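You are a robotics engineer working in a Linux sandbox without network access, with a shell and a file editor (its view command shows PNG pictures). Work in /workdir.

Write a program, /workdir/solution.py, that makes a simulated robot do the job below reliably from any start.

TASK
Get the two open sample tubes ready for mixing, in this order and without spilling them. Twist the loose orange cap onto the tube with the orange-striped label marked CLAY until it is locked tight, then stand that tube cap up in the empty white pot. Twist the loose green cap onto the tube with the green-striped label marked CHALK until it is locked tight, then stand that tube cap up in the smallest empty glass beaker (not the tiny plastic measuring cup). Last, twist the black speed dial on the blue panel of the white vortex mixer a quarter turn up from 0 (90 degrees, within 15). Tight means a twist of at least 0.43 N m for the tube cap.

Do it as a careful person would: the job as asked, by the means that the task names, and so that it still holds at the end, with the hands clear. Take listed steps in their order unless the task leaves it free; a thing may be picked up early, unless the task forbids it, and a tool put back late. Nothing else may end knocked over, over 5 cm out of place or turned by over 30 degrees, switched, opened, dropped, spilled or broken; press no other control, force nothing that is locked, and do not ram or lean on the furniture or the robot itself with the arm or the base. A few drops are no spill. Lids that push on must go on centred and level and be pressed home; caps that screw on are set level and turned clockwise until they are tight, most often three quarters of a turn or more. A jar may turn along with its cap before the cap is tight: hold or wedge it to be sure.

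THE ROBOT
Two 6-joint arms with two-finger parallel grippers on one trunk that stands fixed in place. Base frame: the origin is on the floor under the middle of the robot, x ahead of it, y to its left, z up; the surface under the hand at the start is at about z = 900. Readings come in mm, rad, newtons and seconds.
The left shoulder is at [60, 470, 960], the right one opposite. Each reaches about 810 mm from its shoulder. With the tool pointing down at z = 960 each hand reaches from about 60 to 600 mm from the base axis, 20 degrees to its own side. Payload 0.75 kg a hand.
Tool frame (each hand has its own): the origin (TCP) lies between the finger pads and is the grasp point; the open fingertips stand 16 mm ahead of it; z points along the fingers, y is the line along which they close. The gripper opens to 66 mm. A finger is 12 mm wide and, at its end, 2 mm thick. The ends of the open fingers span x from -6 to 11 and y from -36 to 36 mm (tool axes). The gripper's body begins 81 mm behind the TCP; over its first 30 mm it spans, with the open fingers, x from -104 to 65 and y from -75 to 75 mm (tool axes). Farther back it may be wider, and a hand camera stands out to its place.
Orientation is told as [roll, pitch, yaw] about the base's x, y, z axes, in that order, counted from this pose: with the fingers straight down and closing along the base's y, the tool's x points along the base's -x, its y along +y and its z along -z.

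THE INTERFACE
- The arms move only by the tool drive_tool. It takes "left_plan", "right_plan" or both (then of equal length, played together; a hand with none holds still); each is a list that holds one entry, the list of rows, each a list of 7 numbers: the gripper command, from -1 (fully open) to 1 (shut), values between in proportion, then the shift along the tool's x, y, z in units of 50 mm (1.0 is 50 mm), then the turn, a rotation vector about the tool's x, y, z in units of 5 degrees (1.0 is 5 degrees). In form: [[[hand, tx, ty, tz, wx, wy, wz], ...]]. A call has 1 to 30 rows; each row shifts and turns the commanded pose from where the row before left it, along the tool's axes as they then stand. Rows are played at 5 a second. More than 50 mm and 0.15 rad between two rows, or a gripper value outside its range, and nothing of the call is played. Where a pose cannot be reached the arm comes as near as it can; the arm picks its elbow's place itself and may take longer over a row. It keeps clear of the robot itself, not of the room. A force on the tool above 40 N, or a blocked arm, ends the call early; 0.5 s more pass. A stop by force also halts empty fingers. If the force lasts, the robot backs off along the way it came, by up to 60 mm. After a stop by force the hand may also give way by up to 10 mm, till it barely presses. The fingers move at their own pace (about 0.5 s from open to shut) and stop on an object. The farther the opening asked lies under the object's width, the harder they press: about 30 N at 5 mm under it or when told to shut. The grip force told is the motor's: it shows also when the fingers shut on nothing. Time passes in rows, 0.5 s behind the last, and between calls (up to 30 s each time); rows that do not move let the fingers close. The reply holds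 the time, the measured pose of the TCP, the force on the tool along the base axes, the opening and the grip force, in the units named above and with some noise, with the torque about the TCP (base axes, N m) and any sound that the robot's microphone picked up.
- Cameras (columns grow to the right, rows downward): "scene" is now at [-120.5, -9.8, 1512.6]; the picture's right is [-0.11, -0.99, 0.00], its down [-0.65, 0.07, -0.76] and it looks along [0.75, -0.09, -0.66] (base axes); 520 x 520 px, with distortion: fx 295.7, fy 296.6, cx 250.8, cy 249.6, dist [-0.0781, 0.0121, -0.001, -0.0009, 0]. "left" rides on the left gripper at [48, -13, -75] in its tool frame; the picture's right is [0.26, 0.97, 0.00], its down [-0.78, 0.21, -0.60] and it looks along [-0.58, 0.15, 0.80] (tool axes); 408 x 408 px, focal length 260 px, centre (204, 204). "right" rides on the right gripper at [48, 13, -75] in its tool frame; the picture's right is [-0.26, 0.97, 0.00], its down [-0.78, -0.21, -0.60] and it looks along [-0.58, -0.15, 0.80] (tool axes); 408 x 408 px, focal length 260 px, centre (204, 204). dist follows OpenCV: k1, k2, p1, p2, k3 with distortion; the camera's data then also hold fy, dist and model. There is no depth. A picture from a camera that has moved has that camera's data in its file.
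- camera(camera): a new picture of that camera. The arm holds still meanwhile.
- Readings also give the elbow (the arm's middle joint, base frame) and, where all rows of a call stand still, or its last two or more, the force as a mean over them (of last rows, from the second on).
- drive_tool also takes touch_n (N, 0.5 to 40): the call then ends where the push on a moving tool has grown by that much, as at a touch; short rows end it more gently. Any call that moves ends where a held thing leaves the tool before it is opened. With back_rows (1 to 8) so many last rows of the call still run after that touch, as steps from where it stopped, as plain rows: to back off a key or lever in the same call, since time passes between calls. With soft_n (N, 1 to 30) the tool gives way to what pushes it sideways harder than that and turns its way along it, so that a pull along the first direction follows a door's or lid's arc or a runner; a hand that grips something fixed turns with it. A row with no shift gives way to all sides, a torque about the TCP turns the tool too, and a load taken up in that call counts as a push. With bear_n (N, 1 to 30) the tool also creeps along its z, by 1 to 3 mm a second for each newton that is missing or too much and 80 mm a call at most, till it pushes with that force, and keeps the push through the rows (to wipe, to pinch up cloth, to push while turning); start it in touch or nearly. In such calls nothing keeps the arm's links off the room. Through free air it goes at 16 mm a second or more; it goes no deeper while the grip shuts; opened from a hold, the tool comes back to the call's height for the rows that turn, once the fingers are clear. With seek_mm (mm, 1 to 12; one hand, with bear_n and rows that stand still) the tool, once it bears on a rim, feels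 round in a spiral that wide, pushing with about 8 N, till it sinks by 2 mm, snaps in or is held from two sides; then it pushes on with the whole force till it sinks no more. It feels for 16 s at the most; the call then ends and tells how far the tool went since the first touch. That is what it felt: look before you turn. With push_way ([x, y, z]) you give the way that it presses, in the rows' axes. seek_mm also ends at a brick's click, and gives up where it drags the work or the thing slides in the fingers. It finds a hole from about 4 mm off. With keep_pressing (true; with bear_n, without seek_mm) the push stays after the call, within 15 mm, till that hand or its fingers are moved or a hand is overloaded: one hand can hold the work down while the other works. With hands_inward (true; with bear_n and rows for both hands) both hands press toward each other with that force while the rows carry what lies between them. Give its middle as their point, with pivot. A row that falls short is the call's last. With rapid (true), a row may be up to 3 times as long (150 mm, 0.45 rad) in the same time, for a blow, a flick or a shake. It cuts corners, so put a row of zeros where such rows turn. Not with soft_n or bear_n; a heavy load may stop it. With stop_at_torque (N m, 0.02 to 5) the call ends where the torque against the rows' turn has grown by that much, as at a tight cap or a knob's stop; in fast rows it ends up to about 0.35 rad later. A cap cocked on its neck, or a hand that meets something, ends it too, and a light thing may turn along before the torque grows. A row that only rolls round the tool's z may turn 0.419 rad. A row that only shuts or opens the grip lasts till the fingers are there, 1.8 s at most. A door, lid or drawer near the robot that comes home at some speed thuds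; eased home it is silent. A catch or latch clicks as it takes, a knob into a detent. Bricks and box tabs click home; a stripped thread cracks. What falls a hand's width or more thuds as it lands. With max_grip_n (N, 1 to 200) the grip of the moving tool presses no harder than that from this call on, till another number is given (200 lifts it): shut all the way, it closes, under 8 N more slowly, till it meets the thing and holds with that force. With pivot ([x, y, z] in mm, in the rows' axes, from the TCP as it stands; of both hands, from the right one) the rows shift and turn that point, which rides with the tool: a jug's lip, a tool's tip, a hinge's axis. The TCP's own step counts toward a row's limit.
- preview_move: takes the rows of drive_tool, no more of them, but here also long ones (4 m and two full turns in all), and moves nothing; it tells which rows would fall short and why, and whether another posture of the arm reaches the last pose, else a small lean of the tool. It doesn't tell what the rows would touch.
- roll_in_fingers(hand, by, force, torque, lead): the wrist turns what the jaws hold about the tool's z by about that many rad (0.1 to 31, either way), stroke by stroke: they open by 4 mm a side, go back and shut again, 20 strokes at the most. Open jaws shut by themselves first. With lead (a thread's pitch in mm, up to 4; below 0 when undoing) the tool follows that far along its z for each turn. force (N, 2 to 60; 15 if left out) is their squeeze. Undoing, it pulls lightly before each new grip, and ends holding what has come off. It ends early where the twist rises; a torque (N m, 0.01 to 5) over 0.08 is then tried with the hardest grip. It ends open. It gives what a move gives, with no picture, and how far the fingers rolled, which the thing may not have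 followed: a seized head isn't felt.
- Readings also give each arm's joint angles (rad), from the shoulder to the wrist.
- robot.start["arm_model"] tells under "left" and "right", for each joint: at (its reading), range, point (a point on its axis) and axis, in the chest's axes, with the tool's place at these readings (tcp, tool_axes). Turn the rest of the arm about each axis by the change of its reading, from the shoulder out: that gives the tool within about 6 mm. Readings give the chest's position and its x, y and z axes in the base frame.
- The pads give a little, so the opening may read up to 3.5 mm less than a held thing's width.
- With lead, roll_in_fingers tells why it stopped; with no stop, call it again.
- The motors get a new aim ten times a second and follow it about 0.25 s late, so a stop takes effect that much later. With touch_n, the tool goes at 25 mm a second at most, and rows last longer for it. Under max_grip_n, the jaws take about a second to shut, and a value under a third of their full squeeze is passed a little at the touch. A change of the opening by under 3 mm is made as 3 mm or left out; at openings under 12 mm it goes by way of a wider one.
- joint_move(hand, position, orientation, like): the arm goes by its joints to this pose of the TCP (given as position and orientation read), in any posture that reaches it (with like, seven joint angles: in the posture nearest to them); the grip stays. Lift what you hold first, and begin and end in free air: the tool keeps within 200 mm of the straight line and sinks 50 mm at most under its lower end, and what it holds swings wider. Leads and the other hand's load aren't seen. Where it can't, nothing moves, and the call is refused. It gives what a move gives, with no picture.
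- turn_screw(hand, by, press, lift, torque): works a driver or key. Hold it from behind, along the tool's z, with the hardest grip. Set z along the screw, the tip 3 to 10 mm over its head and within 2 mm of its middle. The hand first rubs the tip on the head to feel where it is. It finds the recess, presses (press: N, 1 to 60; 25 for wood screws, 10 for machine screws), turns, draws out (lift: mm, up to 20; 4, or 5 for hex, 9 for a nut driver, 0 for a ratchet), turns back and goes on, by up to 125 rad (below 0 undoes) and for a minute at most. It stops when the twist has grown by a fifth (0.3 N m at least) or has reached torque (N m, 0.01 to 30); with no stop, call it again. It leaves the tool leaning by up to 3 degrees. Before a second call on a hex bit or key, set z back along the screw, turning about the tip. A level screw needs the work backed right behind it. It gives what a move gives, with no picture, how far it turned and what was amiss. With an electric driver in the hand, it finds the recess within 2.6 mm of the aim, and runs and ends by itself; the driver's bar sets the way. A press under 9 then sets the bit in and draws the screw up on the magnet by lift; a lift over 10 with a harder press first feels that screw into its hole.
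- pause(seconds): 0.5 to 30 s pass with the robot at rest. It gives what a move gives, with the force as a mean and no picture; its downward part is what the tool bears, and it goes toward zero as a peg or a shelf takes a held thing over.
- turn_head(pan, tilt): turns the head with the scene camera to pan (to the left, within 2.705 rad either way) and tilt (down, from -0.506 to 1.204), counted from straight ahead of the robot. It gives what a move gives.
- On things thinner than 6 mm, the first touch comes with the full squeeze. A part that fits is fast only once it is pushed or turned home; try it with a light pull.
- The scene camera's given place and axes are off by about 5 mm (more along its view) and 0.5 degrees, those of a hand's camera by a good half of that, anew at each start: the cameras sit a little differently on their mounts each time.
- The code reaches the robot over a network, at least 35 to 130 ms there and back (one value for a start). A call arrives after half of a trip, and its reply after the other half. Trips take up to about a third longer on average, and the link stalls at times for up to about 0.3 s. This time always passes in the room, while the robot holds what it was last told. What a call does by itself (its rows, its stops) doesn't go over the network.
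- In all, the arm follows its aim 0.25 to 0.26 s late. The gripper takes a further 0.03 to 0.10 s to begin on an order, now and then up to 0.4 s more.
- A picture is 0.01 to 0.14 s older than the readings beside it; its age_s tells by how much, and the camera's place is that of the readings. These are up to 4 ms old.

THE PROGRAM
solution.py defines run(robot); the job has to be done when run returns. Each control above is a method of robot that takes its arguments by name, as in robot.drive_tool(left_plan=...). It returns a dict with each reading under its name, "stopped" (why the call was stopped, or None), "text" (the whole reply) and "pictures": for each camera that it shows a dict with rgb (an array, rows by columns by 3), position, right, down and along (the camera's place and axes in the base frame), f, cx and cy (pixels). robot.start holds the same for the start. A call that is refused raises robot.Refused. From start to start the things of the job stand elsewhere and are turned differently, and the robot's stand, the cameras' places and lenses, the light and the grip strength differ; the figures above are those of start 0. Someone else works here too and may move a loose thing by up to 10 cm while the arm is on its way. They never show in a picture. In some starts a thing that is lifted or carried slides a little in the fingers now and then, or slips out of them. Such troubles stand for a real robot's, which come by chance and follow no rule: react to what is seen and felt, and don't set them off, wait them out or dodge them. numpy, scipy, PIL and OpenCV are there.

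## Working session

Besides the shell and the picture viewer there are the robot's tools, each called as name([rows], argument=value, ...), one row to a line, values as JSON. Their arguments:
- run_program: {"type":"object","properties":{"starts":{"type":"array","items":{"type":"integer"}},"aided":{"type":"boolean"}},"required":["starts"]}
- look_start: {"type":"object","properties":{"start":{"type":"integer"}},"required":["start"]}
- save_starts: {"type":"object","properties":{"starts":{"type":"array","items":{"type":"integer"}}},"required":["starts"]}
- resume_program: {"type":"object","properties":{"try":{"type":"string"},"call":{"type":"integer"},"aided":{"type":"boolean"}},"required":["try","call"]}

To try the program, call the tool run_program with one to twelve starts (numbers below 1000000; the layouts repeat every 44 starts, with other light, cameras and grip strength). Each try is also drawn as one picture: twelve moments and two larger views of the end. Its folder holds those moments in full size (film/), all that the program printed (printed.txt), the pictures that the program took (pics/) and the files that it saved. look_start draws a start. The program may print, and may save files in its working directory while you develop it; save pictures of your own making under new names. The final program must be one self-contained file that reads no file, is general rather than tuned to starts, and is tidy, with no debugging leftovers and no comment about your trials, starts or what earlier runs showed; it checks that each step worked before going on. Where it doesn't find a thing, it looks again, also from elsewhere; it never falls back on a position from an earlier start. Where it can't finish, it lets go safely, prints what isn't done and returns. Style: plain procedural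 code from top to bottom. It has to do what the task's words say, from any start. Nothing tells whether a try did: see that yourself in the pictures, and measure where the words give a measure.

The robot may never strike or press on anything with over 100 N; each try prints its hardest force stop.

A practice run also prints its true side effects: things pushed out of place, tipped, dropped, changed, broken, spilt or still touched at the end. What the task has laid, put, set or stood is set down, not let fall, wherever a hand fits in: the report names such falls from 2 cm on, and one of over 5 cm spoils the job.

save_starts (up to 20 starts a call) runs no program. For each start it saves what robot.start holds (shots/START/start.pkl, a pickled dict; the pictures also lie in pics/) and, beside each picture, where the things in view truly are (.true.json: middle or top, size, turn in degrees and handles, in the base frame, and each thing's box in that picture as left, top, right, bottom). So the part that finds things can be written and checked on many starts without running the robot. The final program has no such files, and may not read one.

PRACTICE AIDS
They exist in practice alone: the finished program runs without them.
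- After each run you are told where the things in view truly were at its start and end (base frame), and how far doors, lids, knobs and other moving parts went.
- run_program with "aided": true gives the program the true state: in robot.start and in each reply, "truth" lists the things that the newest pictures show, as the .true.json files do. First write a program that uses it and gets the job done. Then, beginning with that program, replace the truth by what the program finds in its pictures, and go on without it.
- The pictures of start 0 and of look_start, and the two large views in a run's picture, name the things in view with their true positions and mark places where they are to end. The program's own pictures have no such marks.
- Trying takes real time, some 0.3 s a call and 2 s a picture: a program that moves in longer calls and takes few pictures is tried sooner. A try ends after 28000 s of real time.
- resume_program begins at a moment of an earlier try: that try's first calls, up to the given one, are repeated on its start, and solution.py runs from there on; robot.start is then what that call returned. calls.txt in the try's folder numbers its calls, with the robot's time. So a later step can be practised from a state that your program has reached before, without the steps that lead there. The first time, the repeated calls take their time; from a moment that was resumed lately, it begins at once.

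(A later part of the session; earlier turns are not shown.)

```bash
cd /workdir; cat src/f_steps.py src/y_note.py src/z_run.py
```

```text
# ---------------------------------------------------------------- taking and putting

WIDTHS = {"cap": (31, 37.5), "tube": (16, 29.5), "capped tube": (30, 37.5), "dial": (23, 30)}


def measure(hand, name, reach, shape=None):
    """Bring a thing's place up to date with a hand's camera; gives its foot."""
    shape = shape or form(name)
    score, foot, _ = fit_shape(look(hand), shape, state["places"][name], reach, rise=1.2)
    if score < SURE[shape]:
        del state["places"][name]
        raise Trouble(f"the {name} isn't where it was")
    state["places"][name] = at_height(foot, TABLE)
    return state["places"][name]


def holds(hand, name):
    return WIDTHS[form(name)][0] < gap(hand) < WIDTHS[form(name)][1]


def check_hold(hand, name):
    if not holds(hand, name):
        raise Trouble(f"the {name} slipped out of the fingers")


def grip(hand, name):
    set_grip(hand, 0)
    note("grip", name, hand, gap(hand))
    if not holds(hand, name):
        raise Trouble(f"the {hand} hand didn't get hold of the {name}")


def release(hand, back=55):
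    """Open a hand and draw it back along its fingers."""
    set_grip(hand, OPENING)
    point, axes = pose(hand)
    move(hand, point - back * axes[:, 2] + 8 * UP, within=6)


def touch_down(hand, target):
    """Lower a hand toward a pose and feel for what bears it there, in short steps."""
    move(hand, target[0] + 6 * UP, target[1], within=2.5, step=10)
    for _ in range(70):
        height = pose(hand)[0][2]
        follow(hand, [(at_height(target[0], height - 3.5), target[1])])
        if pose(hand)[0][2] > height - 1.4:
            note("down", pose(hand)[0] - target[0])
            return
    raise Trouble(f"the {hand} hand finds nothing to stand on")


def close_in(name, stance):
    """Bring an open hand round a thing, measuring it on the way; gives its foot."""
    hand = stance[0]
    go_to(hand, *reach_route(name, stance, state["places"][name])[0])
    move(hand, *reach_route(name, stance, measure(hand, name, 18))[1], within=3)
    foot = measure(hand, name, 6)
    move(hand, *reach_route(name, stance, foot)[2])
    return foot


def carry(hand, name, route, trail):
    """Move a held thing through poses, which are added to its trail."""
    for target in route:
        trail.append(pose(hand))
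        move(hand, *target, within=2.5, step=20)
        note("carried", name, gap(hand))
        check_hold(hand, name)


def give_up(hand, name, trail):
    """Take a held thing back the way it came and let go; forget where a lost thing was."""
    if trail and holds(hand, name):
        for target in trail[:0:-1]:
            move(hand, *target, within=3, step=20)
        touch_down(hand, trail[0])
    else:
        state["places"].pop(name, None)
    release(hand)


def shift(name, stance, spot):
    """Carry a thing low over the table to a spot."""
    hand, trail = stance[0], []
    foot = close_in(name, stance)
    try:
        grip(hand, name)
        carry(hand, name, [grasp_pose(name, stance, end, lift=15) for end in (foot, spot)], trail)
        touch_down(hand, grasp_pose(name, stance, spot))
    except Trouble:
        give_up(hand, name, trail)
        raise
    release(hand)
    rise(hand)
    settle(name, spot)


def settle(name, place):
    """Note where the robot itself has put a thing."""
    state["places"][name] = place
    state["looks"].pop(name, None)


def prepare(plan, *names):
    """Survey and plan a step, first carrying things to where the plan wants them."""
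    for _ in range(4):
        survey()
        errand, *stances = plan(*names)
        note("stances", errand, stances)
        if not errand:
            return stances
        shift(*errand)
    raise Trouble(f"found no good place for the {names[0]}")


# ---------------------------------------------------------------- capping

FIRST_ROLL, LAST_ROLL = -2.75, 2.85
TIGHT = 0.48            # N m, a little over what the job asks for
WRIST_FRICTION = 0.09


def roll_by(hand, angle, pace, delay=0, **options):
    """Turn a hand clockwise about its fingers' axis, after some rows at rest; gives why it was stopped."""
    count = min(int(abs(angle) / pace) + 1, 30 - delay)
    steps = [0] * delay + [np.degrees(angle / count) / 5] * count
    rows = [[state["grip"][hand], 0, 0, 0, 0, 0, step] for step in steps]
    stopped = call("drive_tool", **{hand + "_plan": [rows]}, **options)["stopped"]
    if options:
        slacken(hand)
    return stopped or ""


def twist(hand):
    """The torque with which a hand turns clockwise."""
    return -np.dot(state["reading"][hand + "_ft_torque"], as_read(hand)[2][:, 2])


def over_tube(hand, foot, height, roll):
    """The pose that points straight down from a height over a tube's foot, with the wrist rolled to an angle."""
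    point = at_height(foot, TABLE + height)
    axes = axes_at((hand, 0, np.pi / 2, 0), foot)
    return point, axes @ turn_z(roll + state["errors"][hand]["joints"][5] - posture(hand, point, axes)[5])


def wrist_roll(hand):
    return as_read(hand)[0][5]


def bear_down(hand):
    """Keep a held tube lightly pressed on the table."""
    follow(hand, [(pose(hand)[0] - 2.5 * UP, pose(hand)[1])])


def hold_tube(tube, stance, capper):
    """Grip a tube from the side, while the capping hand watches it from above; gives its foot."""
    holder = stance[0]
    swing(capper, posture(capper, *watch_pose(capper, state["places"][tube])))
    go_to(holder, *hold_pose(stance, measure(capper, tube, 18), 65, 12))
    foot = measure(capper, tube, 6)
    move(holder, *hold_pose(stance, foot, 25), within=2)
    move(holder, *hold_pose(stance, foot), within=1.2)
    set_grip(holder, 0)
    note("grip", tube, gap(holder))
    if not 20 < gap(holder) < 29:
        raise Trouble(f"the {holder} hand didn't get hold of the {tube}")
    bear_down(holder)
    swing(capper, posture(capper, *over_tube(capper, foot, RIM + 65, FIRST_ROLL)))
    return foot


def leave_tube(stance, capper, foot):
    """Take the capping hand up from a tube and the holding hand away from it."""
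    holder = stance[0]
    move(capper, at_height(pose(capper)[0], max(pose(capper)[0][2], TABLE + RIM + 65)), within=8)
    if holder not in state["parked"]:
        bear_down(holder)
        set_grip(holder, OPENING)
        move(holder, *hold_pose(stance, foot, 65, 12), within=8)
        swing(capper, posture(capper, *watch_pose(capper, foot)))
        note("picture", look(capper))
        rise(holder)
        park(holder)


def above_rim(capper, ahead):
    """How high the lower edge of a held cap, so far ahead of the TCP, is over a tube's rim."""
    return pose(capper)[0][2] - ahead - TABLE - RIM


def steer_cap(cap, capper, holder, foot, ahead):
    """Lower a held cap onto a held tube's rim, steering by the holding hand's camera; gives where the TCP is aimed."""
    rim = None
    for height in (6, 2.5, -3):
        view, (point, axes) = look(holder), pose(capper)
        check_hold(capper, cap)
        score, place, axis = fit_shape(view, "rim", foot, 4, rise=0.3)
        if score > (SURE["rim"] if rim is None else 1.5 * SURE["rim"]):
            rim = place + RIM * axis
        score, edge, _ = fit_shape(view, "cap from below", point - ahead * UP, 6, rise=0.3)
        if rim is None or score < SURE["cap from below"]:
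            raise Trouble(f"can't make out the {cap} and the tube's rim")
        aim = point + at_height(rim - edge, height - above_rim(capper, ahead))
        follow(capper, [(aim, axes)])
        note("steer", aim - point, at_height(pose(capper)[0] - aim, above_rim(capper, ahead)), rim - foot)
    return aim


def seat_cap(cap, capper, holder, foot, ahead):
    """Set a held cap over a held tube's mouth, sliding it lightly round on the rim if it lands there."""
    for radius in (1.0, 1.5, 2.0, 2.5):
        move(capper, *over_tube(capper, foot, RIM + ahead + 12, FIRST_ROLL), within=2.5)
        aim, axes = steer_cap(cap, capper, holder, foot, ahead), pose(capper)[1]
        spots = list(circle(aim, radius, count=7))
        while spots and above_rim(capper, ahead) > -2.2:
            follow(capper, [(at_height(spots.pop(), pose(capper)[0][2] - 0.5), axes)])
            note("slide", at_height(pose(capper)[0] - aim, above_rim(capper, ahead)))
        if above_rim(capper, ahead) <= -2.2:
            return
        follow(capper, [(pose(capper)[0] + 12 * UP, axes)])
    raise Trouble(f"the {cap} won't go over the tube's mouth")


def run_down(cap, capper, holder, foot, ahead):
    """Spin a held cap down a held tube's thread. One that binds early or stays high is undone and set on anew."""
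    for torque in (0.14, 0.18, 0.22):
        seat_cap(cap, capper, holder, foot, ahead)
        stopped = roll_by(capper, LAST_ROLL - wrist_roll(capper), 0.17, bear_n=4, stop_at_torque=torque)
        note("run", stopped, wrist_roll(capper), twist(capper), above_rim(capper, ahead), gap(capper))
        if wrist_roll(capper) > FIRST_ROLL + 3.6 and ("torque" in stopped or above_rim(capper, ahead) < -5.5):
            return
        roll_by(capper, FIRST_ROLL - wrist_roll(capper), 0.3)
    raise Trouble(f"the {cap} doesn't run on its thread")


def ease_off(hand):
    """Stop pressing down, so that the hand doesn't sink when it opens."""
    follow(hand, [(pose(hand)[0] + 2 * UP, pose(hand)[1])])


def wind_back(hand, cap):
    """Take a new grip on a cap, with the wrist wound back for more twisting."""
    point = pose(hand)[0]
    set_grip(hand, 54)
    move(hand, *over_tube(hand, point, point[2] + 8 - TABLE, wrist_roll(hand)), within=2)
    roll_by(hand, -wrist_roll(hand), 0.4)
    move(hand, *over_tube(hand, point, point[2] - TABLE, 0))
    grip(hand, cap)


def tighten(cap, capper, holder):
    """Hold a tube deep in the fingers, press it on the table and slowly twist its cap until the torque says tight."""
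    point, axes = pose(holder)
    for push in (12, 15, 18):
        set_grip(holder, 40)
        move(holder, point + 14 * unit(at_height(axes[:, 2], 0)), axes, within=2)
        set_grip(holder, 0)
        bear_down(holder)
        if wrist_roll(capper) > LAST_ROLL - 0.55:
            ease_off(capper)
            wind_back(capper, cap)
        stopped = roll_by(capper, min(0.8, LAST_ROLL - wrist_roll(capper)), 0.04, delay=4, bear_n=push, stop_at_torque=TIGHT)
        note("tight", stopped[:45], wrist_roll(capper), twist(capper), gap(capper), gap(holder), pose(capper)[0], np.array(state["reading"][capper + "_ft_force"]))
        check_hold(capper, cap)
        if "torque" in stopped or twist(capper) > TIGHT + WRIST_FRICTION:
            return
    raise Trouble(f"the {cap} doesn't get tight")


def screw_on(tube, cap):
    """Twist a cap onto a tube with one hand while the other holds the tube."""
    hold, fetch = prepare(plan_capping, tube, cap)
    holder, capper, foot, trail = hold[0], other(hold[0]), state["places"][tube], []
    if fetch:
        cap_foot = close_in(cap, fetch)
        try:
            grip(capper, cap)
            carry(capper, cap, [reach_route(cap, fetch, cap_foot + 15 * UP)[0]], trail)
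        except Trouble:
            give_up(capper, cap, trail)
            raise
    home = joints(capper)
    try:
        foot = hold_tube(tube, hold, capper)
        if fetch:
            run_down(cap, capper, holder, foot, trail[0][0][2] - TABLE)
            trail.clear()
            state["capped"].add(tube)
            state["done"].add(cap)
            del state["places"][cap]
            settle(tube, foot)
        else:
            move(capper, *over_tube(capper, foot, CAP_SEAT + sum(GRASPS["cap"]), FIRST_ROLL), within=2)
            grip(capper, cap)
        tighten(cap, capper, holder)
    finally:
        if not trail:
            ease_off(capper)
            set_grip(capper, OPENING)
        leave_tube(hold, capper, state["places"].get(tube, foot))
        if trail:
            swing(capper, home)
            give_up(capper, cap, trail)


# ---------------------------------------------------------------- standing a tube in a vessel

def lower_into(hand, tube, vessel, stance):
    """Check that a vessel is still under a held tube, and lower the tube onto its floor."""
    _, above, down, _ = deliver_route(tube, stance, vessel, measure(hand, vessel, 8, "rim of " + vessel))
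    move(hand, *above, within=3)
    for depth in (18, 32):
        follow(hand, line(pose(hand), (above[0] - depth * UP, above[1]), 8))
    note("entered", pose(hand)[0] - above[0])
    if pose(hand)[0][2] > above[0][2] - 26:
        raise Trouble(f"the {tube} doesn't go into the {vessel}")
    touch_down(hand, down)


def stand_in(tube, vessel):
    """Carry a capped tube to a vessel and stand it on the vessel's floor."""
    take, lift, put = prepare(plan_delivery, tube, vessel)
    hand, trail = put[0], []
    go_to(hand, *deliver_route(tube, put, vessel, state["places"][vessel])[0])
    move(hand, *deliver_route(tube, put, vessel, measure(hand, vessel, 18))[1], within=3)
    target = measure(hand, vessel, 6)
    rise(hand)
    foot, above = close_in(tube, take), deliver_route(tube, put, vessel, target)[1]
    try:
        grip(hand, tube)
        carry(hand, tube, [grasp_pose(tube, take, foot, lift=lift), grasp_pose(tube, put, target, lift=lift), above], trail)
        trail.append(above)
        lower_into(hand, tube, vessel, put)
    except Trouble:
        give_up(hand, tube, trail)
        raise
    release(hand, 45)
    score = max([score for score, _ in leads_in(look(hand), tube, target, 24)], default=0)
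    note("standing", score)
    rise(hand)
    if score < SURE["pattern"] and not confirm(tube, target, 1):
        del state["places"][tube]
        raise Trouble(f"the {tube} isn't seen standing in the {vessel}")
    settle(tube, target + 5 * UP)
    state["done"] |= {tube, vessel}


# ---------------------------------------------------------------- the dial

def read_dial(hand, place, reach):
    """The dial's place as a hand measures it, and how far its pointer has turned clockwise from the top."""
    view = look(hand)
    score, face, _ = fit_shape(view, "dial", place + DIAL_HEIGHT * UP, reach, axis=-PANEL[2])
    if score < SURE["dial"]:
        del state["places"]["dial"]
        raise Trouble("the dial isn't where it was")
    angles = np.radians(np.arange(-90, 270))
    rays = np.c_[-np.sin(angles), np.cos(angles)] @ PANEL[:2]
    light = sample(np.exp(view["grey"]), project(view, face + np.arange(5, 11.1, 0.5)[:, None, None] * rays)).mean(0)
    angle = angles[np.convolve(np.tile(light, 3), np.hanning(21), "same")[360:720].argmax()]
    note("pointer", np.degrees(angle))
    return face - DIAL_HEIGHT * UP, angle


def set_dial():
    """Twist the dial until its pointer shows a quarter turn."""
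    survey()
    angle = 0.0
    for _ in range(6):
        stance, stroke = plan_dial(DIAL_TURN - angle)
        note("stances", stance, stroke)
        hand, place = stance[0], state["places"]["dial"]
        park(other(hand))
        go_to(hand, *dial_pose(stance, place, 120))
        place, _ = read_dial(hand, place, 18)
        move(hand, *dial_pose(stance, place, 45), within=3)
        place, angle = read_dial(hand, place, 6)
        stroke = np.clip(DIAL_TURN - angle, min(stroke, 0) - 0.1, max(stroke, 0) + 0.1)
        move(hand, *dial_pose(stance, place))
        try:
            grip(hand, "dial")
            follow(hand, [dial_pose(stance, place, 0, share * stroke) for share in np.linspace(0, 1, 20)[1:]])
        finally:
            release(hand, 45)
        _, angle = read_dial(hand, place, 6)
        rise(hand)
        if abs(angle - DIAL_TURN) < 0.12:
            return
    raise Trouble("the dial doesn't come to a quarter turn")
def note(*a): pass
# ---------------------------------------------------------------- the job

def attempt(step, *arguments):
    """Run a step; gives whether it worked."""
    try:
        step(*arguments)
        return True
    except Trouble as trouble:
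        print(f"{step.__name__}: {trouble}")
        return False


def stand_clear(hand):
    """Park a hand, first setting down what it may still hold."""
    if hand not in state["parked"]:
        if state["grip"][hand] == 1 and gap(hand) > 12:
            attempt(touch_down, hand, pose(hand))
        set_grip(hand, OPENING)
        attempt(rise, hand)
        park(hand)


def run(robot):
    state.update(robot=robot, reading=robot.start, places={}, looks={}, capped=set(), done=set(), parked=set(),
                 grip=dict.fromkeys(HANDS, -1.0), way={hand: np.zeros(6) for hand in HANDS},
                 errors={hand: {kind: 0 * doubt for kind, doubt in DOUBTS.items()} for hand in HANDS})
    call("turn_head", pan=0, tilt=0.75)
    for hand in HANDS:
        set_grip(hand, OPENING)
    steps = [("the arms aren't calibrated", calibrate)]
    for tube, cap, vessel in JOBS:
        steps += [(f"the {cap} isn't tight on the {tube}", screw_on, tube, cap),
                  (f"the {tube} doesn't stand in the {vessel}", stand_in, tube, vessel)]
    steps.append(("the dial isn't set", set_dial))
    failures = 0
    while steps and failures < 5:
        if attempt(*steps[0][1:]):
            steps, failures = steps[1:], 0
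        else:
            failures += 1
        for hand in HANDS:
            attempt(stand_clear, hand)
    print("Not done: " + "; ".join(step[0] for step in steps) if steps else "Done.")
```

```bash
cd /workdir; cat src/c_outline.py src/d_calibrate.py
```

```text
# ---------------------------------------------------------------- fitting the outlines of round things

def ring(height, radius, start, end, pieces, kind):
    """Pieces of a circle. Its near half runs from -1 to 1, its far half from 1 to 3."""
    marks = np.linspace(start, end, pieces + 1)
    return [(height, height, radius, radius, a, b, *kind) for a, b in zip(marks, marks[1:])]


def flanks(low, high, low_radius, high_radius, pieces, kind):
    """Pieces of the two sides of a round thing's silhouette."""
    heights, radii = np.linspace(low, high, pieces + 1), np.linspace(low_radius, high_radius, pieces + 1)
    left = [(heights[k], heights[k + 1], radii[k], radii[k + 1], 1, 1, *kind) for k in range(pieces)]
    return left + [(b, a, s, r, -1, -1, *kind) for a, b, r, s, *_ in left]


def puck(low, high, radius):
    """The outline of a dark disc, seen from above."""
    return ring(high, radius, 1, 3, 8, DARKER) + flanks(low, high, radius, radius, 1, DARKER) + ring(low, radius, -1, 1, 8, DARKER)


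def outline(view, shape, feet, axes):
    """Pixels along the pieces of a shape's outline, for each of many poses."""
    shares = np.linspace(0, 1, 7)
    height, radius, mark = (shape[:, k, None] + (shape[:, k + 1] - shape[:, k])[:, None] * shares for k in (0, 2, 4))
    toward = view["place"] - feet
    toward = toward - axes * (toward * axes).sum(1, keepdims=True)
    distance = np.linalg.norm(toward, axis=1)[:, None, None]
    graze = np.arccos(np.minimum(1.1 * radius.max() / distance, 0.98))
    angle = graze * np.clip(mark, -1, 1) + (np.pi - graze) * np.maximum(mark - 1, 0)
    frame = np.stack([unit(toward), np.cross(axes, unit(toward)), axes], 1)
    local = np.stack(np.broadcast_arrays(radius * np.cos(angle), radius * np.sin(angle), height), -1)
    return project(view, feet[:, None, None] + local @ frame[:, None]).astype(np.float32)


def relief(view, blur):
    """The picture's fine detail, scaled so that faint and strong edges count alike."""
    detail = cv2.GaussianBlur(view["grey"], (0, 0), blur) - cv2.GaussianBlur(view["grey"], (0, 0), 2.5 * blur + 0.5)
    detail *= view["open"]
    grain = np.median(abs(detail[view["open"] > 0]))
    return detail / np.sqrt(cv2.GaussianBlur(detail ** 2, (0, 0), 2 * blur + 1) + (3 * grain + 0.001) ** 2)


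def evidence(view, detail, width, shape, feet, axes):
    """How well the picture shows a shape in each of many poses, up to 1. An edge counts if it runs along a whole piece."""
    pixels = outline(view, shape, feet, axes)
    along = np.diff(pixels, axis=2)
    length = np.linalg.norm(along, axis=-1) + 1e-6
    middles = pixels[:, :, :-1] + along / 2
    outward_step = along[..., ::-1] * np.float32([-width, width]) / length[..., None]
    inside, on, outside = (sample(detail, middles + k * outward_step) for k in (-1, 0, 1))
    steps, dark_lines = (outside - inside) / 2, (outside + inside) / 3 - on / 1.5
    step, dark_line = steps.mean(2), dark_lines.mean(2)
    strength = shape[:, 6] * step + shape[:, 7] * dark_line + shape[:, 8] * np.hypot(step, dark_line)
    steadiness = (step ** 2 + dark_line ** 2) / ((steps ** 2 + dark_lines ** 2).mean(2) + 1e-4)
    weight = np.sqrt(length.sum(2))
    return (weight * steadiness * np.tanh(strength)).sum(1) / weight.sum(1)


def climb(score, start, spread, rounds=10):
    """Maximise a score of many parameters by sampling in a shrinking cloud."""
    random = np.random.default_rng(0)
    best, cloud = np.array(start, float), np.diag(np.square(spread))
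    for _ in range(rounds):
        tries = np.vstack([best, random.multivariate_normal(best, cloud, 200)])
        elite = tries[np.argsort(-score(tries))[:18]]
        best, cloud = elite.mean(0), 0.25 * cloud + 1.1 * np.cov(elite.T)
    return best, score(best[None])[0]


def fit_shape(view, name, guess, reach, rise=2.5, lean=0.02, axis=UP):
    """Find a round thing within reach of a guess, with its height and lean a little in doubt.

    Gives the score, the thing's foot and its axis."""
    shape = SHAPES[name]
    middle = shape[:, :2].mean()
    prior, doubt = np.r_[guess + middle * axis, 0, 0], np.array([0.7 * reach, 0.7 * reach, rise, lean, lean])
    pixel = np.linalg.norm(prior[:3] - view["place"]) / view["focal"][0]
    soft, sharp = (view, relief(view, 1.3), 2.2), (view, relief(view, 0.7), 1.2)

    def placed(poses):
        axes = unit(axis + np.c_[poses[:, 3:], 0 * poses[:, 0]])
        return poses[:, :3] - middle * axes, axes

    def score(poses, picture=sharp):
        return evidence(*picture, shape, *placed(poses)) - 0.012 * (((poses - prior) / doubt) ** 2).sum(1)

    random, batches = np.random.default_rng(0), 1 + int((reach / pixel / 20) ** 2)
    tries = prior + doubt * np.c_[random.uniform(-1.4, 1.4, (1000 * batches, 2)), random.normal(0, 0.7, (1000 * batches, 3))]
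    rough = np.concatenate([score(batch, soft) for batch in np.split(tries, batches)])
    spread, fits = np.r_[3 * pixel, 3 * pixel, 0.5 * doubt[2:]], []
    for _, start in peaks(rough, tries, 5 * pixel, min(batches + 1, 4)):
        start = climb(lambda poses: score(poses, soft), start, spread, 5)[0]
        fits.append(climb(score, start, 0.5 * spread))
    best, value = max(fits, key=lambda fit: fit[1])
    feet, axes = placed(best[None])
    note("measure", name, view, value, feet[0], axes[0], guess)
    return value, feet[0], axes[0]


def peaks(scores, places, apart, count):
    """The best-scored places, no two close together."""
    best = []
    while len(best) < count and len(scores):
        top = scores.argmax()
        best.append((scores[top], places[top]))
        far = np.linalg.norm(places[:, :2] - places[top, :2], axis=1) > apart
        scores, places = scores[far], places[far]
    return best


DARKER, BRIGHTER, DARK_LINE, ANY_EDGE = (1.5, 0, 0), (-1.5, 0, 0), (0, 1.5, 0), (0, 0, 1.8)
TUBE_FOOT = flanks(0, 40, 12.3, 13, 2, BRIGHTER) + ring(0, 12.3, -1, 1, 3, BRIGHTER)
SHAPES = {
    "tube": (flanks(0, RIM, 13, 14.2, 7, ANY_EDGE) + ring(0, 13, -1, 1, 3, ANY_EDGE) + ring(RIM, 14.1, 1, 3, 3, ANY_EDGE)
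             + ring(55, 12.3, -1, 3, 4, DARKER)),
    "distant tube": (ring(RIM, 14.1, 1, 3, 2, DARKER) + flanks(0, RIM, 13, 14, 4, DARKER)
                     + ring(0, 13, -1, 1, 2, DARKER) + ring(55, 12, 1, 3, 2, DARKER)),
    "cap": puck(0, 12, 17.8),
    "capped tube": puck(CAP_SEAT, CAP_SEAT + 12, 17.8) + TUBE_FOOT,
    "dial": puck(-17, 0, 13.85),
    "rim": flanks(80, RIM, 13.9, 14.0, 2, ANY_EDGE) + ring(RIM, 14.6, -1, 1, 10, DARKER),
    "cap from below": (ring(0, 15.0, -1, 1, 8, BRIGHTER) + flanks(0, 12, 17.8, 17.8, 2, ANY_EDGE)
                       + ring(0, 17.8, -1, 1, 6, ANY_EDGE) + ring(12, 17.8, -1, 1, 6, ANY_EDGE)),
    "pot": ring(90, 29.3, -1, 3, 12, DARKER) + ring(0, 28, -1, 1, 3, ANY_EDGE) + flanks(5, 85, 28, 31, 2, ANY_EDGE),
    "rim of pot": ring(90, 29.3, -0.9, 0.9, 6, DARKER),
    "distant pot": ring(90, 27, -1, 3, 8, DARKER) + ring(0, 29, -1, 1, 3, DARKER) + flanks(5, 85, 29, 31, 2, ANY_EDGE),
    "beaker": (ring(70, 26.2, -1, 1, 10, DARK_LINE) + ring(70, 26.4, 1, 1.3, 1, DARK_LINE)
               + ring(70, 26.4, 1.3, 2.7, 3, ANY_EDGE) + ring(70, 26.4, 2.7, 3, 1, DARK_LINE)),
    "rim of beaker": ring(70, 26.2, -0.9, 0.9, 6, DARK_LINE),
    "distant beaker": ring(70, 26.5, -1, 1, 4, DARK_LINE) + flanks(5, 70, 23, 24, 2, DARK_LINE),
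}
SHAPES = {name: np.array(pieces) for name, pieces in SHAPES.items()}


# ---------------------------------------------------------------- matching painted things

def circle(centre, radius, across=np.eye(3)[:2], count=12):
    """Points round a circle in the plane of two directions."""
    angles = np.arange(count) * 2 * np.pi / count
    return centre + radius * np.c_[np.cos(angles), np.sin(angles)] @ across


def on_panel(spots, depth=17.0):
    """Points given leftward and upward on the mixer's panel, from the table under its knob's face."""
    spots = np.reshape(spots, (-1, 2))
    return DIAL_HEIGHT * UP + spots @ PANEL[:2] + depth * PANEL[2]


def cap_pattern(paint, low):
    return [(paint, circle((low + 12) * UP, 5)), (paint, circle((low + 9) * UP, 13)), ("white", circle((low + 6) * UP, 30))]


def painted(hue, paint):
    """How closely each pixel matches a paint, from 0 to 1."""
    return np.exp(-0.5 * (((hue - np.float32(PAINTS[paint])) / np.float32([0.3, 0.15, 0.15])) ** 2).sum(-1))


def resemblance(view, hue, kind, feet):
    """How well the picture shows a kind's pattern of paints at each of many places, from 0 to 1."""
    shares = [sample(painted(hue, paint), project(view, feet[:, None] + points)).mean(1)
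              for paint, points in PATTERNS[kind]]
    return np.prod(shares, 0) ** (1 / len(shares))


PAINTS = {"orange": (-0.65, 0.58, -0.55), "green": (-0.7, -0.57, -0.42), "blue": (-0.72, -0.28, 0.19),
          "black": (-1.25, 0, 0.04), "white": (-0.1, 0, 0)}
PANEL = np.array([[0, 1, 0], [np.sin(DIAL_DIP), 0, np.cos(DIAL_DIP)], [np.cos(DIAL_DIP), 0, -np.sin(DIAL_DIP)]])
PATTERNS = {
    "orange cap": cap_pattern("orange", 0), "CLAY tube": cap_pattern("orange", CAP_SEAT),
    "green cap": cap_pattern("green", 0), "CHALK tube": cap_pattern("green", CAP_SEAT),
    "dial": [("black", on_panel(circle(0, 8, np.eye(2)), 0)),
             ("blue", on_panel([(y, z) for y in (-21, 22, 66) for z in (-20, -10, 0, 10)])),
             ("white", on_panel([(y, z) for y in (-15, 5, 25, 45, 65) for z in (-35, 36)]))],
}
# ---------------------------------------------------------------- calibrating the arms
# The joints' readings are off by degrees, the shoulders and cameras by millimetres.
# Pictures of the two caps from many postures tell by how much.

MARKS = ("orange cap", "green cap")
DOUBTS = {"joints": np.array([0.025, 0.006, 0.006, 0.06, 0.05, 0.05]), "shoulder": np.array([8.0, 5, 2]),
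          "aim": np.full(3, 0.005), "eye": np.full(3, 1.2)}


def find_fingertips(hand, view):
    """Correct the place of a hand's camera by the fingertips, if they show clearly against the table."""
    corners = finger_corners(hand)
    along = np.diff(corners, axis=1)[:, :, None]
    points = corners[:, :-1, None] + np.linspace(0.1, 0.9, 6)[:, None] * along
    shift = np.zeros(3)
    for reach in (22, 14, 8, 4):
        pixels = project(view, points - shift)
        normals = unit(project(view, points - shift + 0.01 * along) - pixels) @ [[0, 1], [-1, 0]]
        normals[0] *= -1
        offsets = np.arange(-reach, reach + 0.1, 0.25)
        across = pixels[..., None, :] + normals[..., None, :] * offsets[:, None]
        rise = np.gradient(sample(cv2.GaussianBlur(np.exp(view["grey"]), (0, 0), 0.7), across), axis=-1)
        edges = pixels + normals * offsets[rise.argmax(-1)][..., None]
        fit = least_squares(lambda s: ((project(view, points - s) - edges) * normals).sum(-1).ravel(),
                            shift, loss="soft_l1")
        shift = fit.x
    if np.mean(abs(fit.fun) < 1) >= 0.9:
        state["errors"][hand]["eye"] = state["errors"][hand]["eye"] + shift @ pose(hand)[1]


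def viewpoints(hand, marks, count):
    """A round of widely differing postures, high over the bench, from which a hand's camera has marks in view."""
    view, (point, axes) = look(hand), pose(hand)
    find_fingertips(hand, view)
    clear, options = cv2.erode(view["open"], disc(26)), []
    tries = np.random.default_rng(count).uniform([-0.5, -0.8, 0.75, -1.2, 0.2, -2.7], [0.5, 0.6, 1.9, 1.2, 1.9, 2.7], (12000, 6))
    for q in tries + [outward(hand, marks.mean(0)), 0, 0, 0, 0, 0]:
        there, turned, _ = forward(hand, q)
        if (there[2] < 1210 and 180 < there[0] < 520 and abs(there[1] - 0.3 * SHOULDER[hand][1]) < 290
                and turned[2, 2] < -0.2 and lowest(hand, q) > OVERHEAD - 35
                and sample(clear, project(view, point + (marks - there) @ turned @ axes.T)).min() > 0.5):
            options.append(q)
    if len(options) < count:
        raise Trouble(f"the {hand} hand can't get the caps into view")
    options, chosen = np.array(options), [0]
    apart = cdist(options * [2, 2, 2, 1, 1, 0.4], options * [2, 2, 2, 1, 1, 0.4])
    while len(chosen) < count:
        chosen.append(apart[chosen].min(0).argmax())
    return sorted(options[chosen], key=lambda q: q[5])


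def sight_marks(hand, marks, count):
    """Where the marks show from several postures: (hand, view, number of the mark, pixel) for each sighting."""
    sightings = []
    for q in viewpoints(hand, marks, count):
        swing(hand, q)
        view = look(hand)
        for number, name in enumerate(MARKS):
            for _, lead in leads_in(view, name, marks[number], 110)[:1]:
                score, foot, axis = fit_shape(view, "cap", lead, 8, rise=15, lean=0.06)
                if score > SURE["cap"]:
                    sightings.append((hand, view, number, project(view, foot + 6 * axis)))
    park(hand)
    return sightings


def fit_errors(sightings, marks):
    """The errors of both arms that best explain the sightings, and by how many pixels they miss each."""
    def unpacked(x):
        parts = [dict(zip(DOUBTS, np.split(half, [6, 9, 12]))) for half in x[:30].reshape(2, 15)]
        errors = {hand: {kind: state["errors"][hand][kind] + part[kind] * DOUBTS[kind] for kind in DOUBTS}
                  for hand, part in zip(HANDS, parts)}
        return errors, marks + np.c_[1.5 * x[30:].reshape(2, 2), [6, 6]]

    def misses(x):
        errors, places = unpacked(x)
        return np.array([project(aimed(view, errors[hand]), places[number]) - pixel for hand, view, number, pixel in sightings])

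    x = np.zeros(34)
    for loss, grain in (("soft_l1", 3.0), ("cauchy", 1.0), ("cauchy", 0.4)):
        x = least_squares(lambda x: np.r_[misses(x).ravel() / grain, x], x, loss=loss, f_scale=2.5, max_nfev=15).x
    return unpacked(x)[0], np.linalg.norm(misses(x), axis=1)


def calibrate():
    """Find the arms' errors, so that both hands and the scene camera agree on where things are."""
    for count in (8, 9, 12):
        state["places"].clear()
        survey(MARKS)
        marks = np.array([state["places"][name] for name in MARKS])
        sightings = sight_marks("left", marks, count) + sight_marks("right", marks, count)
        errors, misses = fit_errors(sightings, marks)
        note("calibration", [[e * (1 if kind in ("eye", "shoulder") else 100) for kind, e in errors[hand].items()] for hand in HANDS], misses)
        if all(sum(sighting[0] == hand for sighting, miss in zip(sightings, misses) if miss < 1.5) >= 1.4 * count for hand in HANDS):
            state["errors"] = errors
            return
    raise Trouble("the hands' pictures of the caps don't agree")
```

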